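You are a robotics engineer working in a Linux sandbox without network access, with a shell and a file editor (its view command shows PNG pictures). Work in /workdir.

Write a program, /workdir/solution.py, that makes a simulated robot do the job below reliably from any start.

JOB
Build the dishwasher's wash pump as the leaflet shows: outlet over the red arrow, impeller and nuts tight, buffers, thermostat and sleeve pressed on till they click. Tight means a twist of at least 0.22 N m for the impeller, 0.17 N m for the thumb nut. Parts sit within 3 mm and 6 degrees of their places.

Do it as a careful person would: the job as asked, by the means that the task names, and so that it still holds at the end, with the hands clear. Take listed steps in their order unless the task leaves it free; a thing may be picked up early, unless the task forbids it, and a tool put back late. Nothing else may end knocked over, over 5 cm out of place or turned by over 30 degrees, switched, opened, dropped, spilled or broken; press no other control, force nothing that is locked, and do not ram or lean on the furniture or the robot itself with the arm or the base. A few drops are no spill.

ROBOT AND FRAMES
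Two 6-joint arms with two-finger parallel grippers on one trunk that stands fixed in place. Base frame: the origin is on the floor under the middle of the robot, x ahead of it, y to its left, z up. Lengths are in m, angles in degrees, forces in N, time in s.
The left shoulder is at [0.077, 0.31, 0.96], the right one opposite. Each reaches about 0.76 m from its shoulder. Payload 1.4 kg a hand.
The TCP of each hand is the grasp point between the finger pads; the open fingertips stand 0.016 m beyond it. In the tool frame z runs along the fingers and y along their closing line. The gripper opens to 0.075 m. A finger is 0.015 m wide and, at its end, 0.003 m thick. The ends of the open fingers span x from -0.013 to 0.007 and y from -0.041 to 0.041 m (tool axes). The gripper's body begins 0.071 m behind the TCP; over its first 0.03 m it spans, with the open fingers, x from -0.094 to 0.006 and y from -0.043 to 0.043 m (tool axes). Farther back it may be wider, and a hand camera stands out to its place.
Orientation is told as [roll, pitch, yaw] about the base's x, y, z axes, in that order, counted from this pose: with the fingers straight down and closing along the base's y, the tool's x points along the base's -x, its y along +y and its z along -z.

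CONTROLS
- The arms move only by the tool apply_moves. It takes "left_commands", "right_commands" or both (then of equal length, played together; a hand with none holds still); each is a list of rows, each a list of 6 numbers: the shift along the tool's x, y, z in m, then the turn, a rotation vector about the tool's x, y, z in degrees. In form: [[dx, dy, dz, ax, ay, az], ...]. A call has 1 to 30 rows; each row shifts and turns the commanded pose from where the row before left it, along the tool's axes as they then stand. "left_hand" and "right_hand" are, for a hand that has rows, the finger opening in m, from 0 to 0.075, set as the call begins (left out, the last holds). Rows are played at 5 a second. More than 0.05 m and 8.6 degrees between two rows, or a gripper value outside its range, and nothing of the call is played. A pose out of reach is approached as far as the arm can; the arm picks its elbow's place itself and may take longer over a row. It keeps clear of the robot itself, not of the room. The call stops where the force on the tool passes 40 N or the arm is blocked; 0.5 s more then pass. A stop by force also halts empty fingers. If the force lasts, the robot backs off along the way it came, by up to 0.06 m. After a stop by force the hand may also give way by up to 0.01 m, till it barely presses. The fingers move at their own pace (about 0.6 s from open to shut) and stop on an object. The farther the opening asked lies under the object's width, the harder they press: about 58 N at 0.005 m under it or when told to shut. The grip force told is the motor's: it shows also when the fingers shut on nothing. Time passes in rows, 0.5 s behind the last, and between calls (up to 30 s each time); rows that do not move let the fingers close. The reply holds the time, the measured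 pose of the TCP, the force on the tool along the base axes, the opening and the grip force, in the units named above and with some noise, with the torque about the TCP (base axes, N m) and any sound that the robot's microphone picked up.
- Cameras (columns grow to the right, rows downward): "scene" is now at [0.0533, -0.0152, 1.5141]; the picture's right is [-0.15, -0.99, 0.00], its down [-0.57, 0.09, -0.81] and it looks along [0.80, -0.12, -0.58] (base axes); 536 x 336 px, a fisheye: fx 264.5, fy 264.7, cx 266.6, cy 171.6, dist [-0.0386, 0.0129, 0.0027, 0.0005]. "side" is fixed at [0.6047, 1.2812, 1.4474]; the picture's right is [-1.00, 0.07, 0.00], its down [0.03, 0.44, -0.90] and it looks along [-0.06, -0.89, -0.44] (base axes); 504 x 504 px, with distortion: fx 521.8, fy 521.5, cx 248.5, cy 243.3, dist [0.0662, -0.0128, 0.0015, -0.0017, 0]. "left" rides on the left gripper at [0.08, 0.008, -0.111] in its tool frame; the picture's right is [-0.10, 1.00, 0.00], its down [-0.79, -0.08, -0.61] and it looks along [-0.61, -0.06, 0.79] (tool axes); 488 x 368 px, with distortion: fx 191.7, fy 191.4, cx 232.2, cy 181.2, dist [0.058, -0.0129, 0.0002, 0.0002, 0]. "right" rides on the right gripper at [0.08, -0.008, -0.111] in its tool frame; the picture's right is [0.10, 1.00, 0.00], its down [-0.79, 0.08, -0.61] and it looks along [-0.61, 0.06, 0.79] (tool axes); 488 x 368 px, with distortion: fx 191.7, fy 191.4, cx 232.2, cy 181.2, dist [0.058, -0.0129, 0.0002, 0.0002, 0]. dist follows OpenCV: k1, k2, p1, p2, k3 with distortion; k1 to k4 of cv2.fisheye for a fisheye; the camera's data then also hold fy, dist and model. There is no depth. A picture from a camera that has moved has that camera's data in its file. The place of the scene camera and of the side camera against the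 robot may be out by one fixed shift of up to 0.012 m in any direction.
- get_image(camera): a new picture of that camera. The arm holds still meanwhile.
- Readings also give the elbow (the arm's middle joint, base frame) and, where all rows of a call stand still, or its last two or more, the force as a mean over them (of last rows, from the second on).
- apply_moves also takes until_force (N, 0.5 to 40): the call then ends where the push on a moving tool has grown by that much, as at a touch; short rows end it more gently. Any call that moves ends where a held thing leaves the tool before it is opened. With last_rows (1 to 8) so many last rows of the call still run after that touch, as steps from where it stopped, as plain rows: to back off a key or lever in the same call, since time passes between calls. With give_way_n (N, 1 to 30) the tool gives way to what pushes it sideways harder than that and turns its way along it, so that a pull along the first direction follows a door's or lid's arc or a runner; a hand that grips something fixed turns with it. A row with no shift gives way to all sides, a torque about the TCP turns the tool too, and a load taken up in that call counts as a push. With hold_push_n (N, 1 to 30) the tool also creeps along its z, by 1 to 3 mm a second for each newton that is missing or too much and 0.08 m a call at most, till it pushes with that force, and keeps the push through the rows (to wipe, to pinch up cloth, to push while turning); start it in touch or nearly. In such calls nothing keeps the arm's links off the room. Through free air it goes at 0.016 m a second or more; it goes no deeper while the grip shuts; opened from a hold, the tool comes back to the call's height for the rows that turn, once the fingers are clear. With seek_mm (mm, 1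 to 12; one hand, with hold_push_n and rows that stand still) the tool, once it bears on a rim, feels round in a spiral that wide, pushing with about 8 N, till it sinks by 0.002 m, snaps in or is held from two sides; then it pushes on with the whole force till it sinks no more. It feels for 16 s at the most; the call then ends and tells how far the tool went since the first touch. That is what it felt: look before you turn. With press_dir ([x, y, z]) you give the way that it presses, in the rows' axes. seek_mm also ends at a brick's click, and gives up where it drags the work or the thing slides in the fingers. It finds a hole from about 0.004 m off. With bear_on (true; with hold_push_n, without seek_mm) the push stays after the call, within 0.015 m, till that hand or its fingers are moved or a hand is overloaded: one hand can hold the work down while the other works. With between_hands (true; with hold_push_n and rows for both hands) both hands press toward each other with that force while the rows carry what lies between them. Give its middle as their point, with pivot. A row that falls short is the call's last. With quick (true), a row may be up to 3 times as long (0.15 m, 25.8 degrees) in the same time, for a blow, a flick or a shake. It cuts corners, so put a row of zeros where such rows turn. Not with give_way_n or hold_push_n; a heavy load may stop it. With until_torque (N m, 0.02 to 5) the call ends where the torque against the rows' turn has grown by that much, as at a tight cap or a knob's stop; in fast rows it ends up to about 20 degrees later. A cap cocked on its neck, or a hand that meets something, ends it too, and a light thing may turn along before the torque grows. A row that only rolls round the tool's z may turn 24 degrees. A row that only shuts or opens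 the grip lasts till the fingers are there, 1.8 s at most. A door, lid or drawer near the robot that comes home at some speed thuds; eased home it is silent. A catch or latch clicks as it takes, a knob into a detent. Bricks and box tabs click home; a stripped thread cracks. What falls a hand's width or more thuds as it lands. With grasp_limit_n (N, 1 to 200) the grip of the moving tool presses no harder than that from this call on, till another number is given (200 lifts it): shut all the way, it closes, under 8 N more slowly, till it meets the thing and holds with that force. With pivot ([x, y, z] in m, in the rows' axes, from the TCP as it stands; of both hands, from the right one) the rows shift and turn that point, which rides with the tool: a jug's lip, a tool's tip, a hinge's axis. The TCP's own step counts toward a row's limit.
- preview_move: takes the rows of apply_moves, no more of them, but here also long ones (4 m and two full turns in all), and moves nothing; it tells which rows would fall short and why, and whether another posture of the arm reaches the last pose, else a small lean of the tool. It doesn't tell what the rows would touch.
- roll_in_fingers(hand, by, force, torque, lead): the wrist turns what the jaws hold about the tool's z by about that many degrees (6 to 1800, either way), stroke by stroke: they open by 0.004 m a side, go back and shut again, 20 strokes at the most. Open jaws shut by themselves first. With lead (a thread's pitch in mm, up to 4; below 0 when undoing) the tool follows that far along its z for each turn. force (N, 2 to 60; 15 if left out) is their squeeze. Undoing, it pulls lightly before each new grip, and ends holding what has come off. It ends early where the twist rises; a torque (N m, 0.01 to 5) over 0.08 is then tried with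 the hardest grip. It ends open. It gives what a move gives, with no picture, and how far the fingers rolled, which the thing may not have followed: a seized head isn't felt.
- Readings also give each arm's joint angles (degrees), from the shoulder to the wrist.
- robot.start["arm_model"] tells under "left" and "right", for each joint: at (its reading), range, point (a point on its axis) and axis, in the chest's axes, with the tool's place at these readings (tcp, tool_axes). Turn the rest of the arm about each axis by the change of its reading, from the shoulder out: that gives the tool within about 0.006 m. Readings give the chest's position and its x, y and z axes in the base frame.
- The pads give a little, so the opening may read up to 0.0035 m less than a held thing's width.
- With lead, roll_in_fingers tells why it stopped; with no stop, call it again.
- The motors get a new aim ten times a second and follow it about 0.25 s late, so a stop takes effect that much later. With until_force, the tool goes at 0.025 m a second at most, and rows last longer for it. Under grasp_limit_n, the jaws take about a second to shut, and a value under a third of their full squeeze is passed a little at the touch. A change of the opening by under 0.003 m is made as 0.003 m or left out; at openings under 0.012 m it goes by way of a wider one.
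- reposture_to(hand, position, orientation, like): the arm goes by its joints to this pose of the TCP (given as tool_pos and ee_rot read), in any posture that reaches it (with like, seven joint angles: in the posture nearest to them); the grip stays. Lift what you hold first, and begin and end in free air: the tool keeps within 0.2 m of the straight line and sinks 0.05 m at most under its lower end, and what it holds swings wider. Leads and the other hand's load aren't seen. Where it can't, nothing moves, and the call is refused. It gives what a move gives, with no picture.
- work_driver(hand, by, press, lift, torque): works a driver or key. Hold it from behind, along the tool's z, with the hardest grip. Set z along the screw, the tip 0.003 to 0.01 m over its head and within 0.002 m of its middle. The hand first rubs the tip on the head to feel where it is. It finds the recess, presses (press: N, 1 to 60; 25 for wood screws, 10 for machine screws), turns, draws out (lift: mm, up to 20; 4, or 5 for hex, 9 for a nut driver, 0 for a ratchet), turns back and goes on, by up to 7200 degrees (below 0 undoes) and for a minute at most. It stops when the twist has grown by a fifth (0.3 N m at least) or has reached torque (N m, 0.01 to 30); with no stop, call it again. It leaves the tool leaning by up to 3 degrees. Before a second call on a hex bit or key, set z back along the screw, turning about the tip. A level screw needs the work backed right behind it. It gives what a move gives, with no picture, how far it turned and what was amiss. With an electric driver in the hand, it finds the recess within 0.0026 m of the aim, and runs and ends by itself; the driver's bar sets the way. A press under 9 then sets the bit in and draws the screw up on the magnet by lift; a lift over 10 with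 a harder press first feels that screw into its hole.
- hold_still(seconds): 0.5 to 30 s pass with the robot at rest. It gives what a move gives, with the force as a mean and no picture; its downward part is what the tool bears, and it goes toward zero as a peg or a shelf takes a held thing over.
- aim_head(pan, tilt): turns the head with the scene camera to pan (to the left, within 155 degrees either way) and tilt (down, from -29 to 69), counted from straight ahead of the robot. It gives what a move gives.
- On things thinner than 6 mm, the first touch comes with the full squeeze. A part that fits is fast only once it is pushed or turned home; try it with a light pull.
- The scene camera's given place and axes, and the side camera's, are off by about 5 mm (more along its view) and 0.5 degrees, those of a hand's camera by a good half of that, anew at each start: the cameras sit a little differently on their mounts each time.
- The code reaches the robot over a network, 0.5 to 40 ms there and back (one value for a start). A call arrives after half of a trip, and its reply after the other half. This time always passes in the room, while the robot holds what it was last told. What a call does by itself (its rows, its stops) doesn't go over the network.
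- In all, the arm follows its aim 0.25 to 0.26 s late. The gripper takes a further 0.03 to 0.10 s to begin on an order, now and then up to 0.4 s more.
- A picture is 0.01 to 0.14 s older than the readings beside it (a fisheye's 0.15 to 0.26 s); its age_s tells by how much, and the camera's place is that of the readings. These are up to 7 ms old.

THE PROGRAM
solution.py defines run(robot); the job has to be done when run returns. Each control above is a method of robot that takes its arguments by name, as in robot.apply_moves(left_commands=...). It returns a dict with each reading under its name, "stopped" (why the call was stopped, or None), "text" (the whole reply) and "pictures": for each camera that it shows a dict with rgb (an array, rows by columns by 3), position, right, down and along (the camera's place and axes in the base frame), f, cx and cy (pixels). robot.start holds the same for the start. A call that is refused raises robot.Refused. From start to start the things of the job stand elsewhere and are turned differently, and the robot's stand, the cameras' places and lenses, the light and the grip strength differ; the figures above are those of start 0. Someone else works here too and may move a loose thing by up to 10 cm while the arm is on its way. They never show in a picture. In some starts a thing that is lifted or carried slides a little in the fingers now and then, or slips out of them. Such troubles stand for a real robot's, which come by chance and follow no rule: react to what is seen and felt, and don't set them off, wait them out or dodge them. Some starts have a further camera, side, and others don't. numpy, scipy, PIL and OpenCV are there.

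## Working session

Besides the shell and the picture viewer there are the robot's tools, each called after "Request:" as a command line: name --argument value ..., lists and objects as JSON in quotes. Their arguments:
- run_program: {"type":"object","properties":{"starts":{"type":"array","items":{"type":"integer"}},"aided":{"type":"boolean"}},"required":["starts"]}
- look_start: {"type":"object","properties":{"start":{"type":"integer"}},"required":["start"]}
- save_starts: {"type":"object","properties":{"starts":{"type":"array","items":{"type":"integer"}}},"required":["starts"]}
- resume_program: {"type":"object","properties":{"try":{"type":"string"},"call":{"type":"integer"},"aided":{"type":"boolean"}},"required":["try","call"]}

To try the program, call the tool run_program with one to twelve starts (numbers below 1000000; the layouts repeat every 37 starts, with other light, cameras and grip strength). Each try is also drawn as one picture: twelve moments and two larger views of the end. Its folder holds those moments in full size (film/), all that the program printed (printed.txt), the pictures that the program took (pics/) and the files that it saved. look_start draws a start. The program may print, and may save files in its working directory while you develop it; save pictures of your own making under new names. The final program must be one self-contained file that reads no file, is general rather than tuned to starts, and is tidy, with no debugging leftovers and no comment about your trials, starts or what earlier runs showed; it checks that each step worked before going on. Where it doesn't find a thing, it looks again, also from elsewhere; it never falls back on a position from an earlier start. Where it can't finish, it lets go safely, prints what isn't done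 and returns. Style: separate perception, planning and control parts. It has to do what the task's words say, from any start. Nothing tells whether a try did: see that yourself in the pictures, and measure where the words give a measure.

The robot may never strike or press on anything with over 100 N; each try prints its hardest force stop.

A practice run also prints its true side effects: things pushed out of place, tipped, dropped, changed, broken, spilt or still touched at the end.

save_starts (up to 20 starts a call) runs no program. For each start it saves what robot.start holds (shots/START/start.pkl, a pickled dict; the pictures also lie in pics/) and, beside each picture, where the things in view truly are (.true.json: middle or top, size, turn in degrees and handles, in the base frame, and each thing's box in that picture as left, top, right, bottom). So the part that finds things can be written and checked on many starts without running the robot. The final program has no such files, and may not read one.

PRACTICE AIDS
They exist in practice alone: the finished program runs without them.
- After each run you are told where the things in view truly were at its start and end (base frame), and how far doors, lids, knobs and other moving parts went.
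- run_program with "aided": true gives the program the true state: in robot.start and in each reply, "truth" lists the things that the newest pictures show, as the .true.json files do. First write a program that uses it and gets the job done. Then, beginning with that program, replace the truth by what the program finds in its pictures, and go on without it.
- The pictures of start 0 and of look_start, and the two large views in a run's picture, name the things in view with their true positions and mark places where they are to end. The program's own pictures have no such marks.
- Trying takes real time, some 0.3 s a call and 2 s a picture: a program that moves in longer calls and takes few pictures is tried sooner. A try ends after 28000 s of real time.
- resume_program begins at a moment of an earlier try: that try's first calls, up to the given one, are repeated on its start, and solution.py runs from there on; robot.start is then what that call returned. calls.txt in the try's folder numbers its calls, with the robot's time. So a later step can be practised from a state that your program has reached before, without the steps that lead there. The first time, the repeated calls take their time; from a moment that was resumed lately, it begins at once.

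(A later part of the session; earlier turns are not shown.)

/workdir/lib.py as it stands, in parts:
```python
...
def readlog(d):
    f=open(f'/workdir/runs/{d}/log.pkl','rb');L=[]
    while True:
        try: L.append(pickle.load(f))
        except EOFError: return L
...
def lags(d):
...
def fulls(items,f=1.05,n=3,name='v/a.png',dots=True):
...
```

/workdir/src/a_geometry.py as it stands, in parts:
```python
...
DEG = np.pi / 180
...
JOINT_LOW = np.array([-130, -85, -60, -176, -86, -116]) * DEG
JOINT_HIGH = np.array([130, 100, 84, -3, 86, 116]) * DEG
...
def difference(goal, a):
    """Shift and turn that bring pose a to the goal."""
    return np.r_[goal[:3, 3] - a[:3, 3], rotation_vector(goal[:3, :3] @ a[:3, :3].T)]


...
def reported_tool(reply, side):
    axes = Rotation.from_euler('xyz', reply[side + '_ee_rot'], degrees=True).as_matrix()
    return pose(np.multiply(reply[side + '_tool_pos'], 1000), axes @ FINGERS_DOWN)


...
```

```bash
cd /workdir; export OMP_NUM_THREADS=1 OPENBLAS_NUM_THREADS=1; grep -n "def joints_for" -A22 src/c_world.py; grep -n "def solve_arm\|def inverse_k\|JOINT_LOW\|JOINT_ENDS\|def solve" src/a_geometry.py; sed -n '/^def chain/,/^def reported_tool/p' src/a_geometry.py; cat > an15.py <<'EOF'
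from lib import *
L=readlog('024_start93')
for n in list(range(255,300,3))+[294,295,296,297]:
    name,kw,r=L[n]
    if 'left_joint angles' in r: print(n,name,r['left_joint angles'],r['right_joint angles'],r['left_tool_pos'])
print(JOINT_LOW/DEG,JOINT_HIGH/DEG)
EOF
python an15.py; tail -32 runs/024_start93/notes.txt | head -3
```

```text
215:    def joints_for(self, side, tool, near=None):
216-        """The readings at which a hand truly has this pose, and the margin to the arm's limits."""
217-        local = inverse(self.arm_frame(side)) @ tool
218-        q, margin = solve_joints(side, local)
219-        q = q - self.hands[side].bend(self.state, q if near is None else near)
220-        return q, min(margin + 3, solve_joints(side, forward(side, q))[1])
221-
222-    def tool_at(self, side, q):
223-        return self.arm_frame(side) @ forward(side, q + self.hands[side].bend(self.state, q))
224-
225-    def add(self, name):
226-        """A thing that has not been found yet."""
227-        self.things.append(Node(self, name, None, pose(), np.zeros(6), SHAPES[name]))
228-        return self.things[-1]
229-
230-    def tray_margin(self, points):
231-        """How far points lie inside the outline of the nearest tray."""
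232-        inside = [TRAY_HALF - abs(transform(inverse(self.pose(tray)), points)[..., :2])
233-                  for tray in self.trays]
234-        return np.min(inside, axis=-1).max(axis=0)
235-
236-    def motor_margin(self, points):
237-        """How far points lie inside the outline of the motor's base."""
28:JOINT_LOW = np.array([-130, -85, -60, -176, -86, -116]) * DEG
30:JOINT_ENDS = np.array([[-147, -87.4, -87.4, -177.4, -87.4, -117.4],
178:def solve_joints(side, tool):
193:    return q, min(STRETCH - span, np.min(np.minimum(q - JOINT_LOW, JOINT_HIGH - q)) / DEG)
def chain(side, q):
    """Tool pose, joint places and joint axes for joint angles q."""
    place, axes = shoulder(side), np.eye(3)
    places, directions = np.empty((6, 3)), np.empty((6, 3))
    for k in range(6):
        places[k], directions[k] = place, axes @ JOINT_AXES[k]
        axes = axes @ rotation(JOINT_AXES[k] * q[k])
        place = place + axes @ LINKS[k]
    return pose(place, axes @ FINGERS_DOWN), places, directions


def forward(side, q):
    return chain(side, q)[0]


def jacobian(side, q, point=None):
    """Shift of a point that rides with the tool (the TCP if none), and turn, for each joint."""
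    tool, places, directions = chain(side, q)
    point = tool[:3, 3] if point is None else point
    return np.vstack([np.cross(directions, point - places).T, directions.T])


def solve_joints(side, tool):
    """Joint angles for a tool pose, and how far it lies inside the arm's range (about mm)."""
    axes = tool[:3, :3] @ FINGERS_DOWN
    wrist = tool[:3, 3] - axes @ LINKS[5] - shoulder(side)
    swing = bearing(wrist)
    axes = rotation(-Z * swing) @ axes
    pitch, sway = np.arctan2(axes[0, 2], axes[2, 2]), -np.arcsin(np.clip(axes[1, 2], -1, 1))
    roll = bearing((rotation(Y * pitch) @ rotation(X * sway)).T @ axes[:, 0])
    out = np.hypot(*wrist[:2]) - LINKS[0, 0] - LINKS[3, 2] * np.sin(pitch)
    up = wrist[2] - LINKS[3, 2] * np.cos(pitch)
    upper, lower, span = norm(LINKS[1]), norm(LINKS[2]), np.hypot(out, up)
    bend = np.arccos(np.clip((span ** 2 - upper ** 2 - lower ** 2) / (2 * upper * lower), -1, 1))
    lift = np.arctan2(out, up) - np.arctan2(lower * np.sin(bend), upper + lower * np.cos(bend))
    elbow = bend - np.arctan2(LINKS[2, 0], LINKS[2, 2])
    q = np.array([swing, lift, elbow, pitch - lift - elbow, sway, roll])
    return q, min(STRETCH - span, np.min(np.minimum(q - JOINT_LOW, JOINT_HIGH - q)) / DEG)


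def gravity_torques(side, q):
    """Rough torques (N m) that the arm's own weight puts on its joints."""
    tool, places, directions = chain(side, q)
    masses = ((1, (places[1] + places[2]) / 2, 1.0), (2, (places[2] + places[3]) / 2, 0.9),
              (2, places[3], 0.4), (5, transform(tool, (-30, 0, -130)), 1.1))
    torques = np.zeros(6)
    for last, centre, kilograms in masses:
        arm = centre - places[:last + 1]
        axes = directions[:last + 1]
        torques[:last + 1] += kilograms * 9.81e-3 * (arm[:, 0] * axes[:, 1] - arm[:, 1] * axes[:, 0])
    return torques


def lead_for(side, q, force, point):
    """How far the joints' aims must lie ahead of q to push with a force at a point of the tool."""
    slope = jacobian(side, q, transform(forward(side, q), point))
    return slope[:3].T @ force / 1000 / STIFFNESS


def reported_tool(reply, side):
264 apply_moves [37.6, 57.0, 0.0, 45.1, 64.5, 85.0, -23.0] [25.4, -6.2, 0.0, 132.0, 10.4, 40.5, -43.0] [0.4661, -0.0093, 0.8677]
270 apply_moves [38.2, 64.5, 0.0, 31.5, 74.0, 88.2, -17.5] [25.4, -6.2, 0.0, 132.0, 10.4, 40.5, -43.0] [0.4647, -0.0083, 0.8639]
273 apply_moves [38.3, 64.3, 0.0, 31.7, 73.0, 88.5, -15.5] [25.4, -6.2, 0.0, 132.0, 10.4, 40.5, -43.0] [0.4664, -0.0114, 0.8645]
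276 apply_moves [38.4, 65.3, 0.0, 31.4, 73.4, 88.6, -16.6] [25.4, -6.2, 0.0, 132.1, 10.4, 40.5, -43.0] [0.4647, -0.0101, 0.8573]
279 apply_moves [38.4, 67.7, 0.0, 29.0, 74.4, 88.1, -18.5] [25.5, -6.2, 0.0, 132.1, 10.4, 40.5, -43.0] [0.4653, -0.0107, 0.8471]
282 apply_moves [38.4, 68.9, 0.0, 30.2, 72.7, 88.4, -17.5] [25.5, -6.3, 0.0, 132.1, 10.4, 40.4, -43.0] [0.4651, -0.0106, 0.8314]
285 apply_moves [38.1, 76.5, 0.0, 17.3, 80.0, 88.8, -17.3] [25.5, -6.3, 0.0, 132.1, 10.4, 40.4, -43.0] [0.4667, -0.0068, 0.8218]
288 apply_moves [38.3, 76.2, 0.0, 17.2, 79.7, 88.6, -14.7] [25.5, -6.3, 0.0, 132.1, 10.4, 40.4, -43.0] [0.4653, -0.011, 0.824]
291 apply_moves [38.1, 77.9, 0.0, 16.5, 79.6, 88.7, -14.8] [-48.7, -0.6, 0.0, 102.6, 60.4, 85.5, -12.7] [0.4654, -0.0089, 0.8127]
297 apply_moves [38.2, 78.0, 0.0, 14.9, 80.5, 88.7, -14.8] [-48.6, -1.2, 0.0, 102.5, 59.9, 85.6, -12.7] [0.4665, -0.0097, 0.8179]
296 apply_moves [38.2, 78.0, 0.0, 15.0, 80.5, 88.7, -14.8] [-48.9, -1.8, 0.0, 102.3, 60.2, 85.8, -12.6] [0.4665, -0.0096, 0.8179]
297 apply_moves [38.2, 78.0, 0.0, 14.9, 80.5, 88.7, -14.8] [-48.6, -1.2, 0.0, 102.5, 59.9, 85.6, -12.7] [0.4665, -0.0097, 0.8179]
[-130.  -85.  -60. -176.  -86. -116.] [130. 100.  84.  -3.  86. 116.]
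 288  317.1 steer 3.46 h 11.43 [-0.58 -0.15] [ 0.21  0.66 -0.  ] [-2.2  2.  -0.2]
 289  318.4 wiggle 0 h 2.95 at [-0.14  1.  ] for [0.96 0.  ] pull 1.20 [ 0.85 -0.55  0.55]
 289  318.4 down 2.95
```

```bash
cd /workdir; for s in 92 100; do grep -E "motor at|motor now|refit motor|dragged|  motor [0-9]| motor 0" runs/024_start$s/notes.txt | head -24 | cut -c1-130; echo; done; sed -n '/STEP 12/,$p' runs/024_start100/notes.txt | grep -v creep | sed -n '1,200p' | tail -n +25 | head -90 | cut -c1-170
```

```text
   6    7.0 motor 0.63
  18   29.4 motor at [516.47  68.65 739.99] -0.00
  38   55.7 dragged 61.79 59.22 13.93
  42   59.4 motor at [466.94  48.25 740.01] 4.08
  64   84.2 dragged 66.90 65.05 13.22
  68   88.0 motor at [412.33  25.99 740.  ] 5.64
  68   88.0 motor now [412.33  25.99 740.  ]
 971 1224.8 motor 0.24
 971 1224.8 motor 0.19
 971 1224.8 motor 0.19
 971 1224.8 motor 0.46

   6    6.6 motor 0.60
  18   30.3 motor at [452.62 -28.69 740.  ] -0.00
  36   56.3 dragged 67.43 68.81 13.09
  40   60.0 motor at [401.03   3.03 740.  ] 0.39
  40   60.0 motor now [401.03   3.03 740.  ]
 915 1122.5 motor 0.18
 915 1122.5 motor 0.17
 915 1122.5 motor 0.18
 915 1122.5 motor 0.33
 915 1122.5 motor 0.17
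 918 1154.7 motor 0.21
 918 1154.7 motor 0.18
 918 1154.7 motor 0.17
 918 1154.7 motor 0.34
 918 1154.7 motor 0.16
 921 1187.0 motor 0.25
 921 1187.0 motor 0.19
 921 1187.0 motor 0.19
 921 1187.0 motor 0.33
 921 1187.0 motor 0.17
 924 1219.7 motor 0.25
 924 1219.7 motor 0.20
 924 1219.7 motor 0.16
 924 1219.7 motor 0.36

 843  983.8 steer 8.99 h 10.77 [-0.55 -0.89] [ 2.27  0.58 -0.02] [0.  0.3 0.6]
 844  984.7 steer 6.49 h 6.03 [-0.37 -0.39] [ 2.5   0.61 -0.02] [1.1 0.2 1.5]
 844  984.7 THREADED nut
 845  985.6 steer -1.97 h 4.37 [-0.53 -0.31] [ 2.21  0.72 -0.02] [4.  1.7 5.9]
 846  986.6 steer -2.80 h 4.20 [-0.51 -0.4 ] [ 2.    0.91 -0.02] [3.6 1.8 6.5]
 846  986.6 down 4.20
 846  986.6 range -130.00 30.00 lean 23.06
 848  992.3 turn 130.00 h 5.71 tq [-0.16, 0.2, 0.03] lag [-1.02  0.33 -0.59] w 23.20 57.00 
 849  992.3 look right {nut:0.52}
 851  996.9 gripped nut 23.50 57.10
 852  999.6 turn 290.00 h 4.65 tq [0.15, -0.22, 0.05] lag [-2.26  1.12 -0.2 ] w 23.50 56.70 
 854 1003.7 gripped nut 23.80 57.40
 855 1006.5 turn 450.00 h 4.46 tq [0.12, -0.05, 0.06] lag [-2.49  0.81  0.04] w 23.80 56.60 
 857 1010.5 gripped nut 23.20 57.60
 858 1013.3 turn 610.00 h 4.03 tq [0.09, 0.02, 0.12] lag [-1.62  0.63 -0.06] w 23.20 56.80 
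 859 1013.3 look right {nut:0.55}
 861 1017.9 gripped nut 23.50 57.50
 862 1020.7 turn 770.00 h 3.73 tq [0.1, -0.1, 0.03] lag [-2.06  1.97 -0.01] w 23.50 57.10 
 864 1024.7 gripped nut 23.80 57.10
 865 1027.5 turn 930.00 h 3.13 tq [0.22, -0.24, 0.05] lag [-1.71  0.79  0.29] w 23.80 56.70 
 867 1031.7 gripped nut 23.50 57.50
 868 1034.5 turn 1090.00 h 3.37 tq [0.13, -0.24, 0.07] lag [-1.4   1.25  0.27] w 23.50 57.00 
 869 1034.5 look right {nut:0.56}
 871 1039.1 gripped nut 23.20 56.80
 872 1041.8 turn 1250.00 h 2.97 tq [0.12, 0.11, 0.02] lag [-2.18  1.12  0.4 ] w 23.20 56.90 
 874 1046.1 gripped nut 23.50 57.30
 875 1048.8 turn 1410.00 h 1.67 tq [0.19, 0.01, 0.06] lag [0.42 0.29 0.1 ] w 23.50 56.70 
 877 1053.1 gripped nut 23.20 57.00
 878 1055.0 turn 1490.00 h 1.62 tq [-0.05, 0.13, 0.05] lag [-0.71 -0.15 -0.34] w 23.20 57.10 
 879 1057.0 turn 1570.00 h 1.22 tq [0.08, 0.01, 0.02] lag [-0.33  0.87  0.02] w 23.20 57.30 
 880 1057.0 look right {nut:0.51}
 882 1061.6 gripped nut 23.20 57.20
 883 1064.5 turn 1730.00 h 1.99 tq [-0.22, 0.3, 0.08] lag [ 0.97 -2.06 -0.07] w 23.20 56.80 
 885 1068.9 gripped nut 24.00 57.10
 886 1071.6 turn 1890.00 h 1.07 tq [0.21, -0.1, 0.13] lag [ 1.11 -0.22 -0.02] w 24.00 56.70 
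 888 1076.0 gripped nut 23.50 56.60
 889 1077.9 turn 1970.00 h 1.16 tq [-0.1, 0.04, 0.05] lag [ 0.26  0.78 -0.59] w 23.50 56.90 
 890 1079.8 turn 2050.00 h 1.21 tq [0.16, -0.06, 0.05] lag [ 0.19 -0.5  -0.41] w 23.50 56.90 
 891 1079.8 look right {nut:0.58}
 893 1084.5 gripped nut 23.20 56.90
 894 1087.2 turn 2210.00 h 0.76 tq [0.11, 0.11, 0.05] lag [ 0.87 -0.08  0.01] w 23.20 57.40 
 896 1091.5 gripped nut 23.20 57.00
 897 1093.4 turn 2290.00 h 0.62 tq [0.01, 0.24, 0.09] lag [ 0.09  0.08 -0.34] w 23.20 57.40 
 898 1095.3 turn 2370.00 h 0.38 tq [0.07, -0.07, 0.09] lag [ 0.32  0.11 -0.11] w 23.20 56.90 
 900 1099.6 gripped nut 23.80 56.90
 901 1101.7 turn 2450.00 h 0.66 tq [0.0, 0.22, 0.04] lag [ 2.57  1.95 -0.15] w 23.80 56.60 
 902 1103.7 turn 2530.00 h 0.35 tq [0.11, -0.13, 0.28] lag [ 2.66 -1.42 -1.35] w 23.80 57.30 
 903 1103.7 look right {nut:0.56}
 904 1107.1 astray right [ 0.37  1.59 -1.81 -2.96  2.31  4.83]
 907 1110.4 cut stopped in row 2 (right hand): the held thing left the tool; the commanded pose is now the measured one []
 909 1112.0 gripped nut 0.00 40.70
 910 1113.2 TROUBLE the fingers did not close on the nut
 915 1122.5 motor 0.18
 915 1122.5 motor 0.17
 915 1122.5 motor 0.18
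 915 1122.5 motor 0.33
 915 1122.5 motor 0.17
 918 1154.7 motor 0.21
 918 1154.7 motor 0.18
 918 1154.7 motor 0.17
 918 1154.7 motor 0.34
 918 1154.7 motor 0.16
 921 1187.0 motor 0.25
 921 1187.0 motor 0.19
 921 1187.0 motor 0.19
 921 1187.0 motor 0.33
 921 1187.0 motor 0.17
 924 1219.7 motor 0.25
 924 1219.7 motor 0.20
 924 1219.7 motor 0.16
 924 1219.7 motor 0.36
 924 1219.7 motor 0.18
 924 1219.7 TROUBLE the motor is not in sight
 928 1252.7 motor 0.24
 928 1252.7 motor 0.17
 928 1252.7 motor 0.18
 928 1252.7 motor 0.33
 928 1252.7 motor 0.16
 931 1284.9 motor 0.21
 931 1284.9 motor 0.19
 931 1284.9 motor 0.16
 931 1284.9 motor 0.34
 931 1284.9 motor 0.18
 934 1317.3 motor 0.23
 934 1317.3 motor 0.18
 934 1317.3 motor 0.19
 934 1317.3 motor 0.34
 934 1317.3 motor 0.19
 937 1349.9 motor 0.27
 937 1349.9 motor 0.17
```

```bash
cd /workdir; export OMP_NUM_THREADS=1 OPENBLAS_NUM_THREADS=1; sed -n '/^ 9[3-7][0-9] /p' runs/024_start92/notes.txt | grep -v creep | tail -48 | cut -c1-150; cat > an15.py <<'EOF'
from lib import *
L=readlog('024_start100')
for n in range(899,911):
    name,kw,r=L[n]
    if 'right_joint angles' in r: print(n,name,len(kw.get('right_commands',[])),kw.get('right_hand'),kw.get('grasp_limit_n'),r['clock'],r['right_joint angles'],r['right_grip_width'],r['right_ft_force'],r['right_torque'],r.get('heard'),r['stopped'])
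print(np.array(L[904][1]['right_commands']))
print(L[904][2]['text'][:900])
EOF
python an15.py
```

```text
 930 1152.5 steer 12.30 h 13.13 [ 0.01 -0.76] [ 0.72  0.61 -0.  ] [1.  0.7 1.2]
 931 1153.2 steer 12.30 h 12.65 [-1.34 -0.88] [ 0.6   0.94 -0.  ] [2.7 2.9 1.7]
 932 1153.9 steer 12.30 h 9.22 [0.64 0.3 ] [ 0.77  0.51 -0.  ] [ 2.9  2.1 -0.8]
 933 1154.7 steer 12.30 h 9.03 [0.11 0.52] [ 0.79  0.68 -0.  ] [ 0.9  0.9 -0.8]
 934 1155.6 steer 6.53 h 6.38 [ 0.39 -0.78] [ 0.54  0.65 -0.  ] [ 0.7  0.3 -0.2]
 934 1155.6 THREADED nut
 935 1156.6 steer -1.62 h 5.56 [ 0.25 -0.77] [ 0.13  0.98 -0.  ] [2.2 1.3 4.7]
 936 1157.5 steer -2.44 h 5.53 [ 0.3  -0.86] [-0.18  1.13  0.  ] [2.6 2.4 6.7]
 936 1157.5 down 5.53
 936 1157.5 range -110.00 40.00 lean 25.21
 937 1160.0 turn 110.00 h 5.78 tq [0.17, -0.14, 0.08] lag [-1.28  1.15  0.02] w 23.20 52.20 
 938 1160.0 look right {nut:0.56}
 940 1164.7 gripped nut 23.20 52.20
 941 1167.4 turn 260.00 h 5.47 tq [0.19, -0.06, 0.04] lag [ 3.2  -0.71 -0.24] w 23.20 52.40 
 943 1171.5 gripped nut 23.60 51.90
 944 1174.0 turn 410.00 h 5.57 tq [-0.05, 0.06, 0.06] lag [ 1.72 -0.   -0.35] w 23.60 51.90 
 946 1177.9 gripped nut 23.40 52.20
 947 1180.5 turn 560.00 h 5.34 tq [0.19, -0.15, 0.04] lag [-1.08  0.95  0.04] w 23.40 52.60 
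 948 1180.5 look right {nut:0.60}
 950 1185.8 gripped nut 23.40 52.10
 951 1188.4 turn 710.00 h 4.91 tq [0.01, 0.02, 0.07] lag [-0.46  0.77 -0.22] w 23.20 51.80 
 953 1192.2 gripped nut 23.40 51.50
 954 1194.8 turn 860.00 h 4.66 tq [0.19, -0.14, 0.05] lag [-1.45  1.08 -0.15] w 23.20 51.70 
 956 1199.1 gripped nut 23.20 51.90
 957 1201.7 turn 1010.00 h 4.85 tq [0.01, 0.11, 0.06] lag [-1.45  0.85 -0.12] w 23.10 51.70 
 958 1201.7 look right {nut:0.60}
 960 1206.6 gripped nut 23.20 51.70
 961 1209.1 turn 1160.00 h 4.54 tq [0.24, 0.06, 0.05] lag [-1.66  0.91  0.33] w 23.10 51.80 
 962 1212.0 astray right [ 2.56 -1.56 -0.    3.4  -3.12  7.83]
 965 1215.0 gripped nut 0.00 39.60
 966 1216.2 TROUBLE the fingers did not close on the nut
 971 1224.8 motor 0.24
 971 1224.8 motor 0.19
 971 1224.8 motor 0.19
 971 1224.8 motor 0.46
 973 1258.7 look left {nut:0.63}
 975 1260.2 look left {nut:0.63}
 979 1264.2 at grip nut [ 0.11 -0.17  0.72] [ 0.59  0.24 -0.01] [ 3.7 -3.1 -0.1]
899 apply_moves 12 0.033 None 1098.5 [33.3, 55.2, 0.0, 44.8, 72.4, 65.9, -82.2] 0.0332 [-6.2, -4.0, -1.9] [-0.04, -0.11, -0.08] None None
900 apply_moves 2 0.0 60 1099.6 [33.3, 55.9, 0.0, 44.0, 72.8, 65.4, -82.2] 0.0238 [-3.5, -3.3, -0.3] [0.08, -0.11, -0.02] None None
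901 apply_moves 7 None None 1101.7 [37.6, 38.4, 0.0, 76.0, 36.6, 89.9, 1.5] 0.0238 [6.2, 4.4, 1.9] [0.0, 0.22, 0.04] None None
902 apply_moves 7 None None 1103.7 [42.2, 55.6, 0.0, 44.4, 72.7, 115.2, 84.1] 0.0238 [-4.3, -5.2, 0.0] [0.11, -0.13, 0.28] None None
904 apply_moves 12 0.033 None 1107.1 [33.6, 55.3, 0.0, 44.3, 78.7, 66.0, -77.2] 0.0329 [-8.2, -6.6, -0.4] [-0.08, -0.05, -0.01] None None
905 reposture_to 0 None None 1107.9 [33.4, 55.7, 0.0, 44.5, 79.4, 66.2, -77.1] 0.0329 [-1.1, 0.8, -0.1] [0.08, -0.1, 0.06] None None
906 apply_moves 2 None None 1108.8 [33.7, 55.9, 0.0, 43.8, 78.5, 65.8, -78.8] 0.0343 [-22.3, -14.4, -1.4] [0.81, -1.26, 0.37] None None
907 apply_moves 2 0.0 60 1110.4 [33.4, 55.9, 0.0, 41.8, 74.2, 65.1, -81.0] 0.0 [-1.5, -1.1, -0.9] [0.01, -0.02, 0.0] None stopped in row 2 (right hand): the held thing left the tool; the commanded pose is now the measured one
908 reposture_to 0 None None 1111.1 [33.3, 56.0, 0.0, 41.7, 74.2, 65.1, -81.0] 0.0 [1.2, 0.1, -0.7] [0.04, -0.02, 0.02] None None
909 apply_moves 2 0.0 60 1112.0 [33.3, 56.0, 0.0, 41.7, 74.2, 65.1, -81.0] 0.0 [0.6, 1.2, 0.4] [-0.01, 0.02, 0.02] None None
910 apply_moves 2 0.036 None 1113.2 [33.3, 55.9, 0.0, 41.8, 74.2, 65.1, -81.0] 0.0359 [0.0, -0.3, 0.0] [-0.04, -0.01, 0.0] None None
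[[  0.     0.     0.     0.     0.     0.  ]
 [  0.     0.     0.     0.     0.     0.  ]
 [  0.     0.    -0.01  -4.95   1.9   -5.03]
 [ -0.    -0.    -0.    -5.12   0.08 -11.02]
 [ -0.    -0.    -0.    -9.05   0.09 -19.61]
 [ -0.    -0.    -0.    -8.95   0.09 -19.58]
 [ -0.    -0.    -0.    -8.88   0.16 -19.52]
 [  0.01  -0.     0.01  -9.42   2.88 -19.06]
 [  0.    -0.     0.    -8.93   0.22 -19.3 ]
 [  0.    -0.     0.    -8.93   0.22 -19.22]
 [  0.    -0.     0.    -4.46   0.11  -9.59]
 [ -0.    -0.     0.    -1.2    0.03  -2.58]]
clock: 1107.1
left_tool_pos: [0.2502, 0.5325, 0.9924]
left_ee_rot: [-0.1, -17.8, 38.3]
left_ft_force: [0.6, 1.2, 0.9]
left_torque: [-0.01, 0.0, 0.0]
left_grip_width: 0.0751
left_finger_force: 0.0
left_joint angles: [-51.1, -0.5, 0.0, 101.8, 61.3, 86.1, -12.1]
left_elbow: [0.0711, 0.314, 1.224]
right_tool_pos: [0.4492, -0.0074, 0.8849]
right_ee_rot: [3.9, -23.8, 110.3]
right_ft_force: [-8.2, -6.6, -0.4]
right_torque: [-0.08, -0.05, -0.01]
right_grip_width: 0.0329
right_finger_force: 1.4
right_joint angles: [33.6, 55.3, 0.0, 44.3, 78.7, 66.0, -77.2]
right_elbow: [0.257, -0.1691, 1.1099]
right joints allow a turn about the tool's z of: [20.0, -30.0]
chest position: [0.0002, -0.0001, 0.96]
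chest axes: [[1.0, 0.0, 0.0], [0.0, 1.0, 0.0001], [0.0, -0.0001, 1.0]]
head pan, tilt: [-0.1, 61.9]
```

```bash
cd /workdir; export OMP_NUM_THREADS=1 OPENBLAS_NUM_THREADS=1; cat > an15.py <<'EOF'
from lib import *
for d,ns in (('024_start100',range(895,911)),('024_start92',range(954,967))):
  L=readlog(d)
  for n,h,cmd,r in lags(d):
    if n in ns and h=='right':
        t=reported_tool(r,h);g=difference(cmd,t);print(n,'cmd',cmd[:3,3].round(1),'tool',t[:3,3].round(1),'lag',g[:3].round(1),(g[3:]/DEG).round(1),r['right_grip_width'],r['right_ft_force'],r['right_torque'],r['right_joint angles'])
  print((np.array(L[904 if '100' in d else 962][1]['right_commands'])*[1000,1000,1000,1,1,1]).round(1))
fulls([('024_start100',(891,903)),('024_start92',(948,958))],f=1.5,n=2)
EOF
python an15.py
```

```text
895 cmd [464.   11.  882.3] tool [472.8   9.1 885.4] lag [-8.8  1.9 -3.1] [0.2 2.7 0.7] 0.0332 [-4.0, -2.5, -1.8] [-0.04, -0.07, -0.05] [33.7, 55.0, 0.0, 45.1, 72.1, 65.9, -81.8]
896 cmd [464.   11.  882.3] tool [473.3  10.9 886.3] lag [-9.3  0.1 -4. ] [0.  2.5 0.3] 0.0232 [-4.2, -3.9, -0.1] [0.06, -0.19, -0.06] [33.7, 55.8, 0.0, 43.4, 73.2, 65.5, -82.3]
897 cmd [464.7  12.3 894.3] tool [465.7  13.6 891.4] lag [-1.  -1.3  2.9] [-0.  -0.3 -0.5] 0.0232 [6.5, 3.7, 1.8] [0.01, 0.24, 0.09] [37.6, 38.3, 0.0, 75.9, 36.1, 89.9, 1.3]
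898 cmd [460.3  18.1 880.5] tool [465.6  21.9 886.2] lag [-5.3 -3.8 -5.7] [-1.3  1.4 -0.1] 0.0232 [-4.6, -6.2, -0.2] [0.07, -0.07, 0.09] [41.9, 55.6, 0.0, 43.9, 73.1, 115.3, 85.1]
899 cmd [463.1  11.  880.1] tool [474.5   5.9 884.5] lag [-11.4   5.1  -4.4] [0.4 3.1 0.9] 0.0332 [-6.2, -4.0, -1.9] [-0.04, -0.11, -0.08] [33.3, 55.2, 0.0, 44.8, 72.4, 65.9, -82.2]
900 cmd [463.1  11.  880.1] tool [474.7   7.7 883.3] lag [-11.6   3.3  -3.2] [0.1 2.7 0.8] 0.0238 [-3.5, -3.3, -0.3] [0.08, -0.11, -0.02] [33.3, 55.9, 0.0, 44.0, 72.8, 65.4, -82.2]
901 cmd [464.3  12.9 893.7] tool [463.3  11.7 888.8] lag [1.  1.2 4.9] [ 0.4 -1.  -0.3] 0.0238 [6.2, 4.4, 1.9] [0.0, 0.22, 0.04] [37.6, 38.4, 0.0, 76.0, 36.6, 89.9, 1.5]
902 cmd [460.2  18.9 880.2] tool [463.1  23.5 883.6] lag [-2.9 -4.6 -3.4] [-0.9  1.2 -1.4] 0.0238 [-4.3, -5.2, 0.0] [0.11, -0.13, 0.28] [42.2, 55.6, 0.0, 44.4, 72.7, 115.2, 84.1]
904 cmd [461.3  12.  881.3] tool [449.2  -7.4 884.9] lag [12.1 19.4 -3.6] [ 4.6 -3.3  4.9] 0.0329 [-8.2, -6.6, -0.4] [-0.08, -0.05, -0.01] [33.6, 55.3, 0.0, 44.3, 78.7, 66.0, -77.2]
906 cmd [472.   17.7 900.7] tool [451.3  -4.6 882.6] lag [20.7 22.3 18.1] [ 6.4 -6.3  3.3] 0.0343 [-22.3, -14.4, -1.4] [0.81, -1.26, 0.37] [33.7, 55.9, 0.0, 43.8, 78.5, 65.8, -78.8]
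907 cmd [472.   17.7 900.7] tool [474.9   9.8 892.6] lag [-2.9  7.9  8.1] [ 1.9 -0.6  1.6] 0.0 [-1.5, -1.1, -0.9] [0.01, -0.02, 0.0] [33.4, 55.9, 0.0, 41.8, 74.2, 65.1, -81.0]
909 cmd [474.9   9.8 892.6] tool [475.3   9.5 892.7] lag [-0.4  0.3 -0.1] [-0.  0.  0.] 0.0 [0.6, 1.2, 0.4] [-0.01, 0.02, 0.02] [33.3, 56.0, 0.0, 41.7, 74.2, 65.1, -81.0]
910 cmd [474.9   9.8 892.6] tool [475.2   9.2 892.7] lag [-0.3  0.6 -0.1] [-0.  0.  0.] 0.0359 [0.0, -0.3, 0.0] [-0.04, -0.01, 0.0] [33.3, 55.9, 0.0, 41.8, 74.2, 65.1, -81.0]
[[  0.    0.    0.    0.    0.    0. ]
 [  0.    0.    0.    0.    0.    0. ]
 [  1.2   4.7 -13.2  -5.    1.9  -5. ]
 [ -0.5  -1.   -0.9  -5.1   0.1 -11. ]
 [ -1.2  -2.   -1.3  -9.1   0.1 -19.6]
 [ -1.   -2.4  -0.9  -8.9   0.1 -19.6]
 [ -0.5  -2.7  -0.4  -8.9   0.2 -19.5]
 [  9.1  -2.9   8.5  -9.4   2.9 -19.1]
 [  0.5  -2.3   0.3  -8.9   0.2 -19.3]
 [  0.9  -1.7   0.6  -8.9   0.2 -19.2]
 [  0.5  -0.5   0.4  -4.5   0.1  -9.6]
 [ -0.1  -0.    0.2  -1.2   0.   -2.6]]
954 cmd [375.6  81.  890.5] tool [381.2  76.  886.4] lag [-5.6  5.   4.1] [ 0.6 -0.3 -0.1] 0.0232 [-4.1, -6.8, -1.8] [0.19, -0.14, 0.05] [53.5, 53.7, 0.0, 47.3, 75.0, 116.1, 79.0]
955 cmd [382.7  71.8 888.3] tool [385.6  68.8 885.2] lag [-2.9  3.   3.1] [0.5 0.4 0.3] 0.0333 [-5.5, -4.2, -0.4] [-0.01, 0.0, 0.0] [45.6, 51.8, 0.0, 50.7, 72.4, 67.1, -76.3]
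956 cmd [382.7  71.8 888.3] tool [386.3  69.  885. ] lag [-3.6  2.8  3.3] [0.4 0.7 0.3] 0.0232 [-1.9, -1.5, -0.2] [-0.01, -0.04, -0.06] [45.6, 51.8, 0.0, 50.7, 72.1, 67.1, -76.4]
957 cmd [375.4  80.6 889.3] tool [381.2  76.2 887.2] lag [-5.8  4.4  2.1] [ 0.1 -0.1 -0.1] 0.0231 [-3.2, -8.6, -3.3] [0.01, 0.11, 0.06] [53.4, 53.6, 0.0, 47.2, 75.1, 115.9, 79.0]
959 cmd [382.3  71.4 886.7] tool [385.9  68.4 883.1] lag [-3.6  3.   3.6] [0.4 0.7 0.2] 0.0331 [-1.9, -1.0, 0.6] [-0.03, -0.02, -0.04] [45.6, 52.0, 0.0, 50.7, 72.3, 67.3, -76.4]
960 cmd [382.3  71.4 886.7] tool [386.   69.2 883. ] lag [-3.7  2.2  3.7] [0.3 0.6 0.1] 0.0232 [-3.0, -2.6, 0.5] [-0.01, -0.08, -0.02] [45.6, 52.2, 0.0, 50.5, 72.3, 67.1, -76.5]
961 cmd [375.3  80.5 889.1] tool [381.4  76.1 885.4] lag [-6.1  4.4  3.7] [ 0.1 -0.4  0.4] 0.0231 [1.6, 0.5, 1.3] [0.24, 0.06, 0.05] [53.4, 54.2, 0.0, 46.5, 75.6, 115.8, 79.4]
962 cmd [381.9  71.7 887.6] tool [395.4  69.1 877.3] lag [-13.5   2.6  10.3] [-1.7 -3.7  9.3] 0.0338 [0.7, -4.4, -5.1] [1.04, 1.63, -1.23] [43.4, 53.8, 0.0, 49.4, 70.1, 63.3, -68.5]
964 cmd [378.7  72.  894.2] tool [394.9  68.8 877.7] lag [-16.2   3.2  16.5] [-2.6 -4.5  8.7] 0.0338 [3.1, -2.9, -6.1] [1.11, 1.49, -1.11] [43.3, 53.1, 0.0, 50.5, 69.6, 63.1, -69.8]
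965 cmd [378.7  72.  894.2] tool [375.8  72.9 880. ] lag [ 2.9 -0.9 14.2] [ 0.7 -1.6  0.4] 0.0 [2.5, 2.2, -0.4] [0.03, 0.05, -0.07] [46.7, 52.5, 0.0, 50.6, 72.8, 66.9, -75.7]
966 cmd [378.7  72.  894.2] tool [374.9  71.5 882. ] lag [ 3.8  0.5 12.2] [ 0.9 -1.5  0.1] 0.036 [0.2, 0.8, -1.8] [0.04, -0.02, -0.03] [46.7, 52.3, 0.0, 50.5, 73.4, 67.0, -76.1]
[[  0.    0.    0.    0.    0.    0. ]
 [  0.    0.    0.    0.    0.    0. ]
 [  0.1   3.4  -8.3  -5.2   0.4  -7.2]
 [ -4.6  -4.1   2.8  -8.6   0.  -18.6]
 [  0.1  -1.9   0.5  -8.9   0.  -19.3]
 [  0.   -1.9   0.4  -9.    0.  -19.4]
 [  6.3  -2.1   6.   -9.2   1.9 -19.4]
 [  0.   -1.8  -0.1  -9.    0.1 -19.5]
 [  0.   -1.6  -0.4  -9.1   0.1 -19.6]
 [  0.   -0.7  -0.3  -4.6   0.   -9.8]
 [  0.   -0.2  -0.1  -1.2   0.   -2.6]]
```

View /workdir/v/a.png

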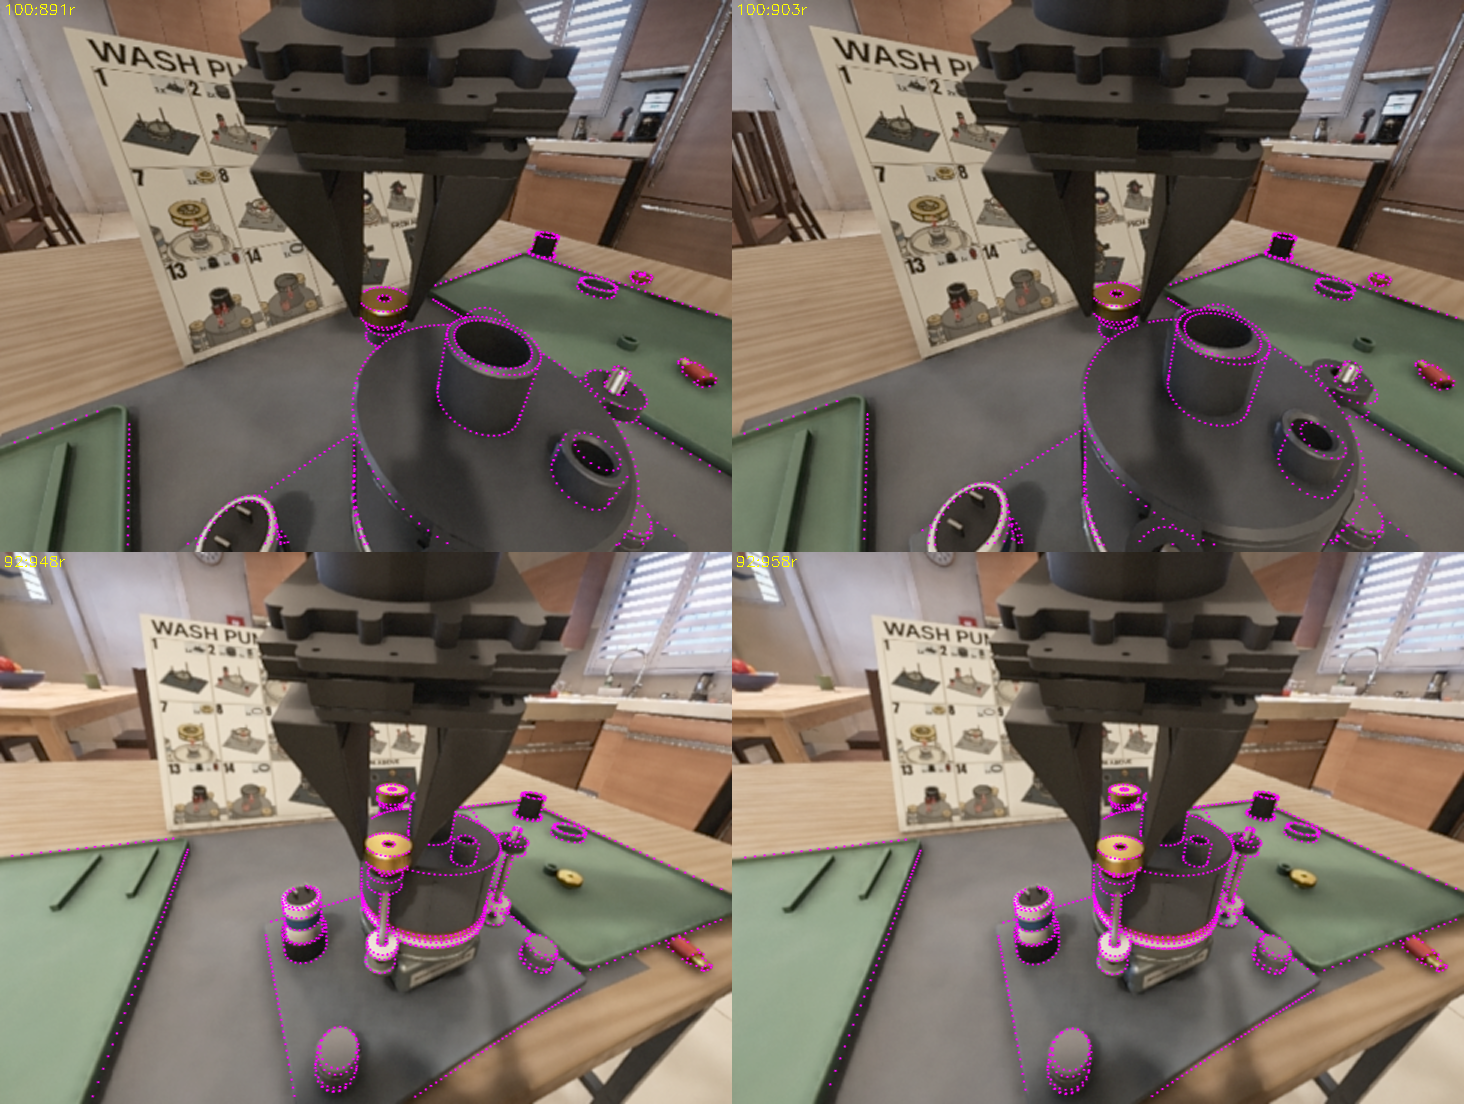

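```bash
cd /workdir; export OMP_NUM_THREADS=1 OPENBLAS_NUM_THREADS=1; sed -n '/STEP 0/,/^ 320/p' runs/024_start87/notes.txt | grep -v -E "creep|steer|press|survey" | cut -c1-150 | head -90; cat > an15.py <<'EOF'
from lib import *
fulls([('024_start87',(104,106,200,202,215,218))],f=1.05,n=3)
EOF
python an15.py
```

```text
 102  149.2 STEP 0 buffer 267.23 35.46
 102  149.2 plan buffer right 17.00 motor lean 8.00
 104  154.3 refit nut 0.39 0.48 [ 1.2   0.11 -0.01  0.11 -0.09  0.  ]
 104  154.3 refit nut 0.27 0.44 [-0.   -2.32  0.03 -0.07 -0.03 -0.  ]
 104  154.3 look right {buffer:0.29}
 106  155.7 lost buffer 0.24
 106  155.7 look right {buffer:0.24}
 108  157.5 refit thermostat 0.20 0.47 [ 2.02  0.42  0.01 -0.01  0.   -0.63]
 108  157.5 look right {}
 110  161.0 look left {}
 111  161.0 refit thermostat 0.30 0.48 [-1.58  0.09  0.01  0.01 -0.    1.28]
 111  161.0 look right {}
 113  164.1 look left {}
 114  164.1 look right {}
 116  167.3 look left {}
 117  167.3 refit nut 0.32 0.42 [ 0.1  -1.   -0.06  0.03 -0.05  0.  ]
 117  167.3 look right {}
 119  170.2 look left {}
 120  170.2 look right {}
 122  173.7 look right {}
 122  173.7 rests buffer [(np.float64(0.37), 0, 134), (np.float64(0.36), 179, 93), (np.float64(0.35), 90, -48), (np.float64(0.3), 90, 128)]
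 124  178.1 refit nut 0.36 0.55 [-1.55  2.69 -0.01 -0.01 -0.03 -0.  ]
 124  178.1 look right {}
 124  178.1 rests buffer [(np.float64(0.73), 179, 136), (np.float64(0.73), 1, -167), (np.float64(0.63), 90, -60), (np.float64(0.48), 90, 128)]
 126  181.2 look right {}
 126  181.2 rests buffer [(np.float64(1.17), 180, -177), (np.float64(1.11), 2, -162), (np.float64(0.87), 90, -60), (np.float64(0.76), 90, 136)]
 130  193.1 refit thermostat 0.28 0.45 [-1.87  2.61 -0.03  0.03 -0.01 -5.16]
 130  193.1 look left {}
 130  193.1 rests buffer [(np.float64(1.69), 2, 175), (np.float64(1.64), 179, 165), (np.float64(1.18), 90, -47), (np.float64(1.11), 90, 142)]
 130  193.1 examined buffer [[  -0.06    0.01    1.  ]
 [ 460.13 -351.44  744.11]] 
 130  193.1 plan buffer right 16.87 motor lean 8.00
 134  207.1 look right {buffer:0.29}
 136  208.5 look right {buffer:0.30}
 141  213.3 at grip buffer [ 0.19 -0.04 -0.18] [ 0.55  0.52 -1.94] [0.  0.1 2. ]
 142  215.1 gripped buffer 20.00 32.20
 144  216.2 refit nut 0.29 0.46 [ 1.47 -2.06  0.01 -0.09  0.04 -0.  ]
 144  216.2 look right {buffer:0.24}
 144  216.2 in hand [-2.98  0.06 -1.65] [-0.06 -2.21  0.11]
 147  227.6 look left {buffer:0.26 motor:-1.00}
 148  227.6 refit motor 0.37 0.46 [ 0.41 -0.36  0.03  0.02 -0.03 -0.  ]
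 148  227.6 look right {buffer:0.25 motor:0.46}
 148  227.6 brought [ 0.34 -1.17 -3.27] [ 1.44  1.22 -0.01] ['0.26', '0.25'] ['0.46']
 150  229.2 lost nut 0.22
 150  229.2 look left {buffer:0.29}
 151  229.2 look right {buffer:0.25}
 154  231.5 look left {buffer:0.30}
 155  231.5 look right {buffer:0.24}
 162  237.7 THREADED buffer
 164  239.6 down 3.62
 169  246.2 SOUND heard snap
 171  248.0 eased [ 1.6 -0.1  0.1]
 174  250.1 look left {buffer:0.46}
 175  250.1 look right {buffer:0.23}
 177  251.7 look left {buffer:0.41}
 178  251.7 look right {buffer:0.20}
 178  251.7 RESULT buffer merit 0.46 [0.17 0.43 1.  ] [1.13 0.58 0.  ] z 9.30 
 178  251.7 STEP 1 buffer 428.86 53.13
 180  258.1 look left {}
 181  258.1 look right {}
 183  261.4 look left {}
 184  261.4 look right {}
 186  264.6 look left {}
 187  264.6 refit thermostat 0.38 0.58 [-0.42 -0.08  0.01 -0.01  0.    4.48]
 187  264.6 look right {}
 189  267.4 look left {}
 190  267.4 look right {}
 192  270.2 refit left tray 0.39 0.60 [ 1.83 -0.71  0.31  0.04 -0.04  0.01]
 192  270.2 look left {}
 193  270.2 look right {}
 195  273.4 look left {}
 196  273.4 look right {}
 198  277.7 refit nut 0.27 0.44 [-2.02  2.4  -0.01 -0.03 -0.02 -0.  ]
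 198  277.7 look left {}
 198  277.7 plan buffer right 18.42 motor lean 15.00
 200  282.3 refit nut 0.18 0.50 [ 1.5  -2.08 -0.   -0.11  0.09 -0.  ]
 200  282.3 look right {buffer:0.31}
 202  283.9 lost buffer 0.23
 202  283.9 look right {buffer:0.23}
 204  285.9 look right {}
 206  289.4 refit thermostat 0.35 0.51 [ 1.29 -1.41 -0.01 -0.01  0.   -0.52]
 206  289.4 look right {}
 206  289.4 rests buffer [(np.float64(0.39), 1, -17), (np.float64(0.35), 179, 158), (np.float64(0.31), 89, -39), (np.float64(0.27), 90, 141)]
 208  293.9 look right {}
 208  293.9 rests buffer [(np.float64(0.7), 179, 124), (np.float64(0.69), 0, -38), (np.float64(0.55), 89, -38), (np.float64(0.53), 90, 143)]
 210  296.9 refit nut 0.37 0.47 [ 0.53 -0.11 -0.01 -0.02 -0.02 -0.  ]
 210  296.9 look right {}
 210  296.9 rests buffer [(np.float64(1.04), 179, 146), (np.float64(1.03), 0, 24), (np.float64(0.81), 90, -39), (np.float64(0.8), 90, 152)]
 213  304.0 look left {}
 213  304.0 rests buffer [(np.float64(1.42), 1, 69), (np.float64(1.37), 179, 134), (np.float64(1.08), 90, 159), (np.float64(0.98), 90, -39)]
```

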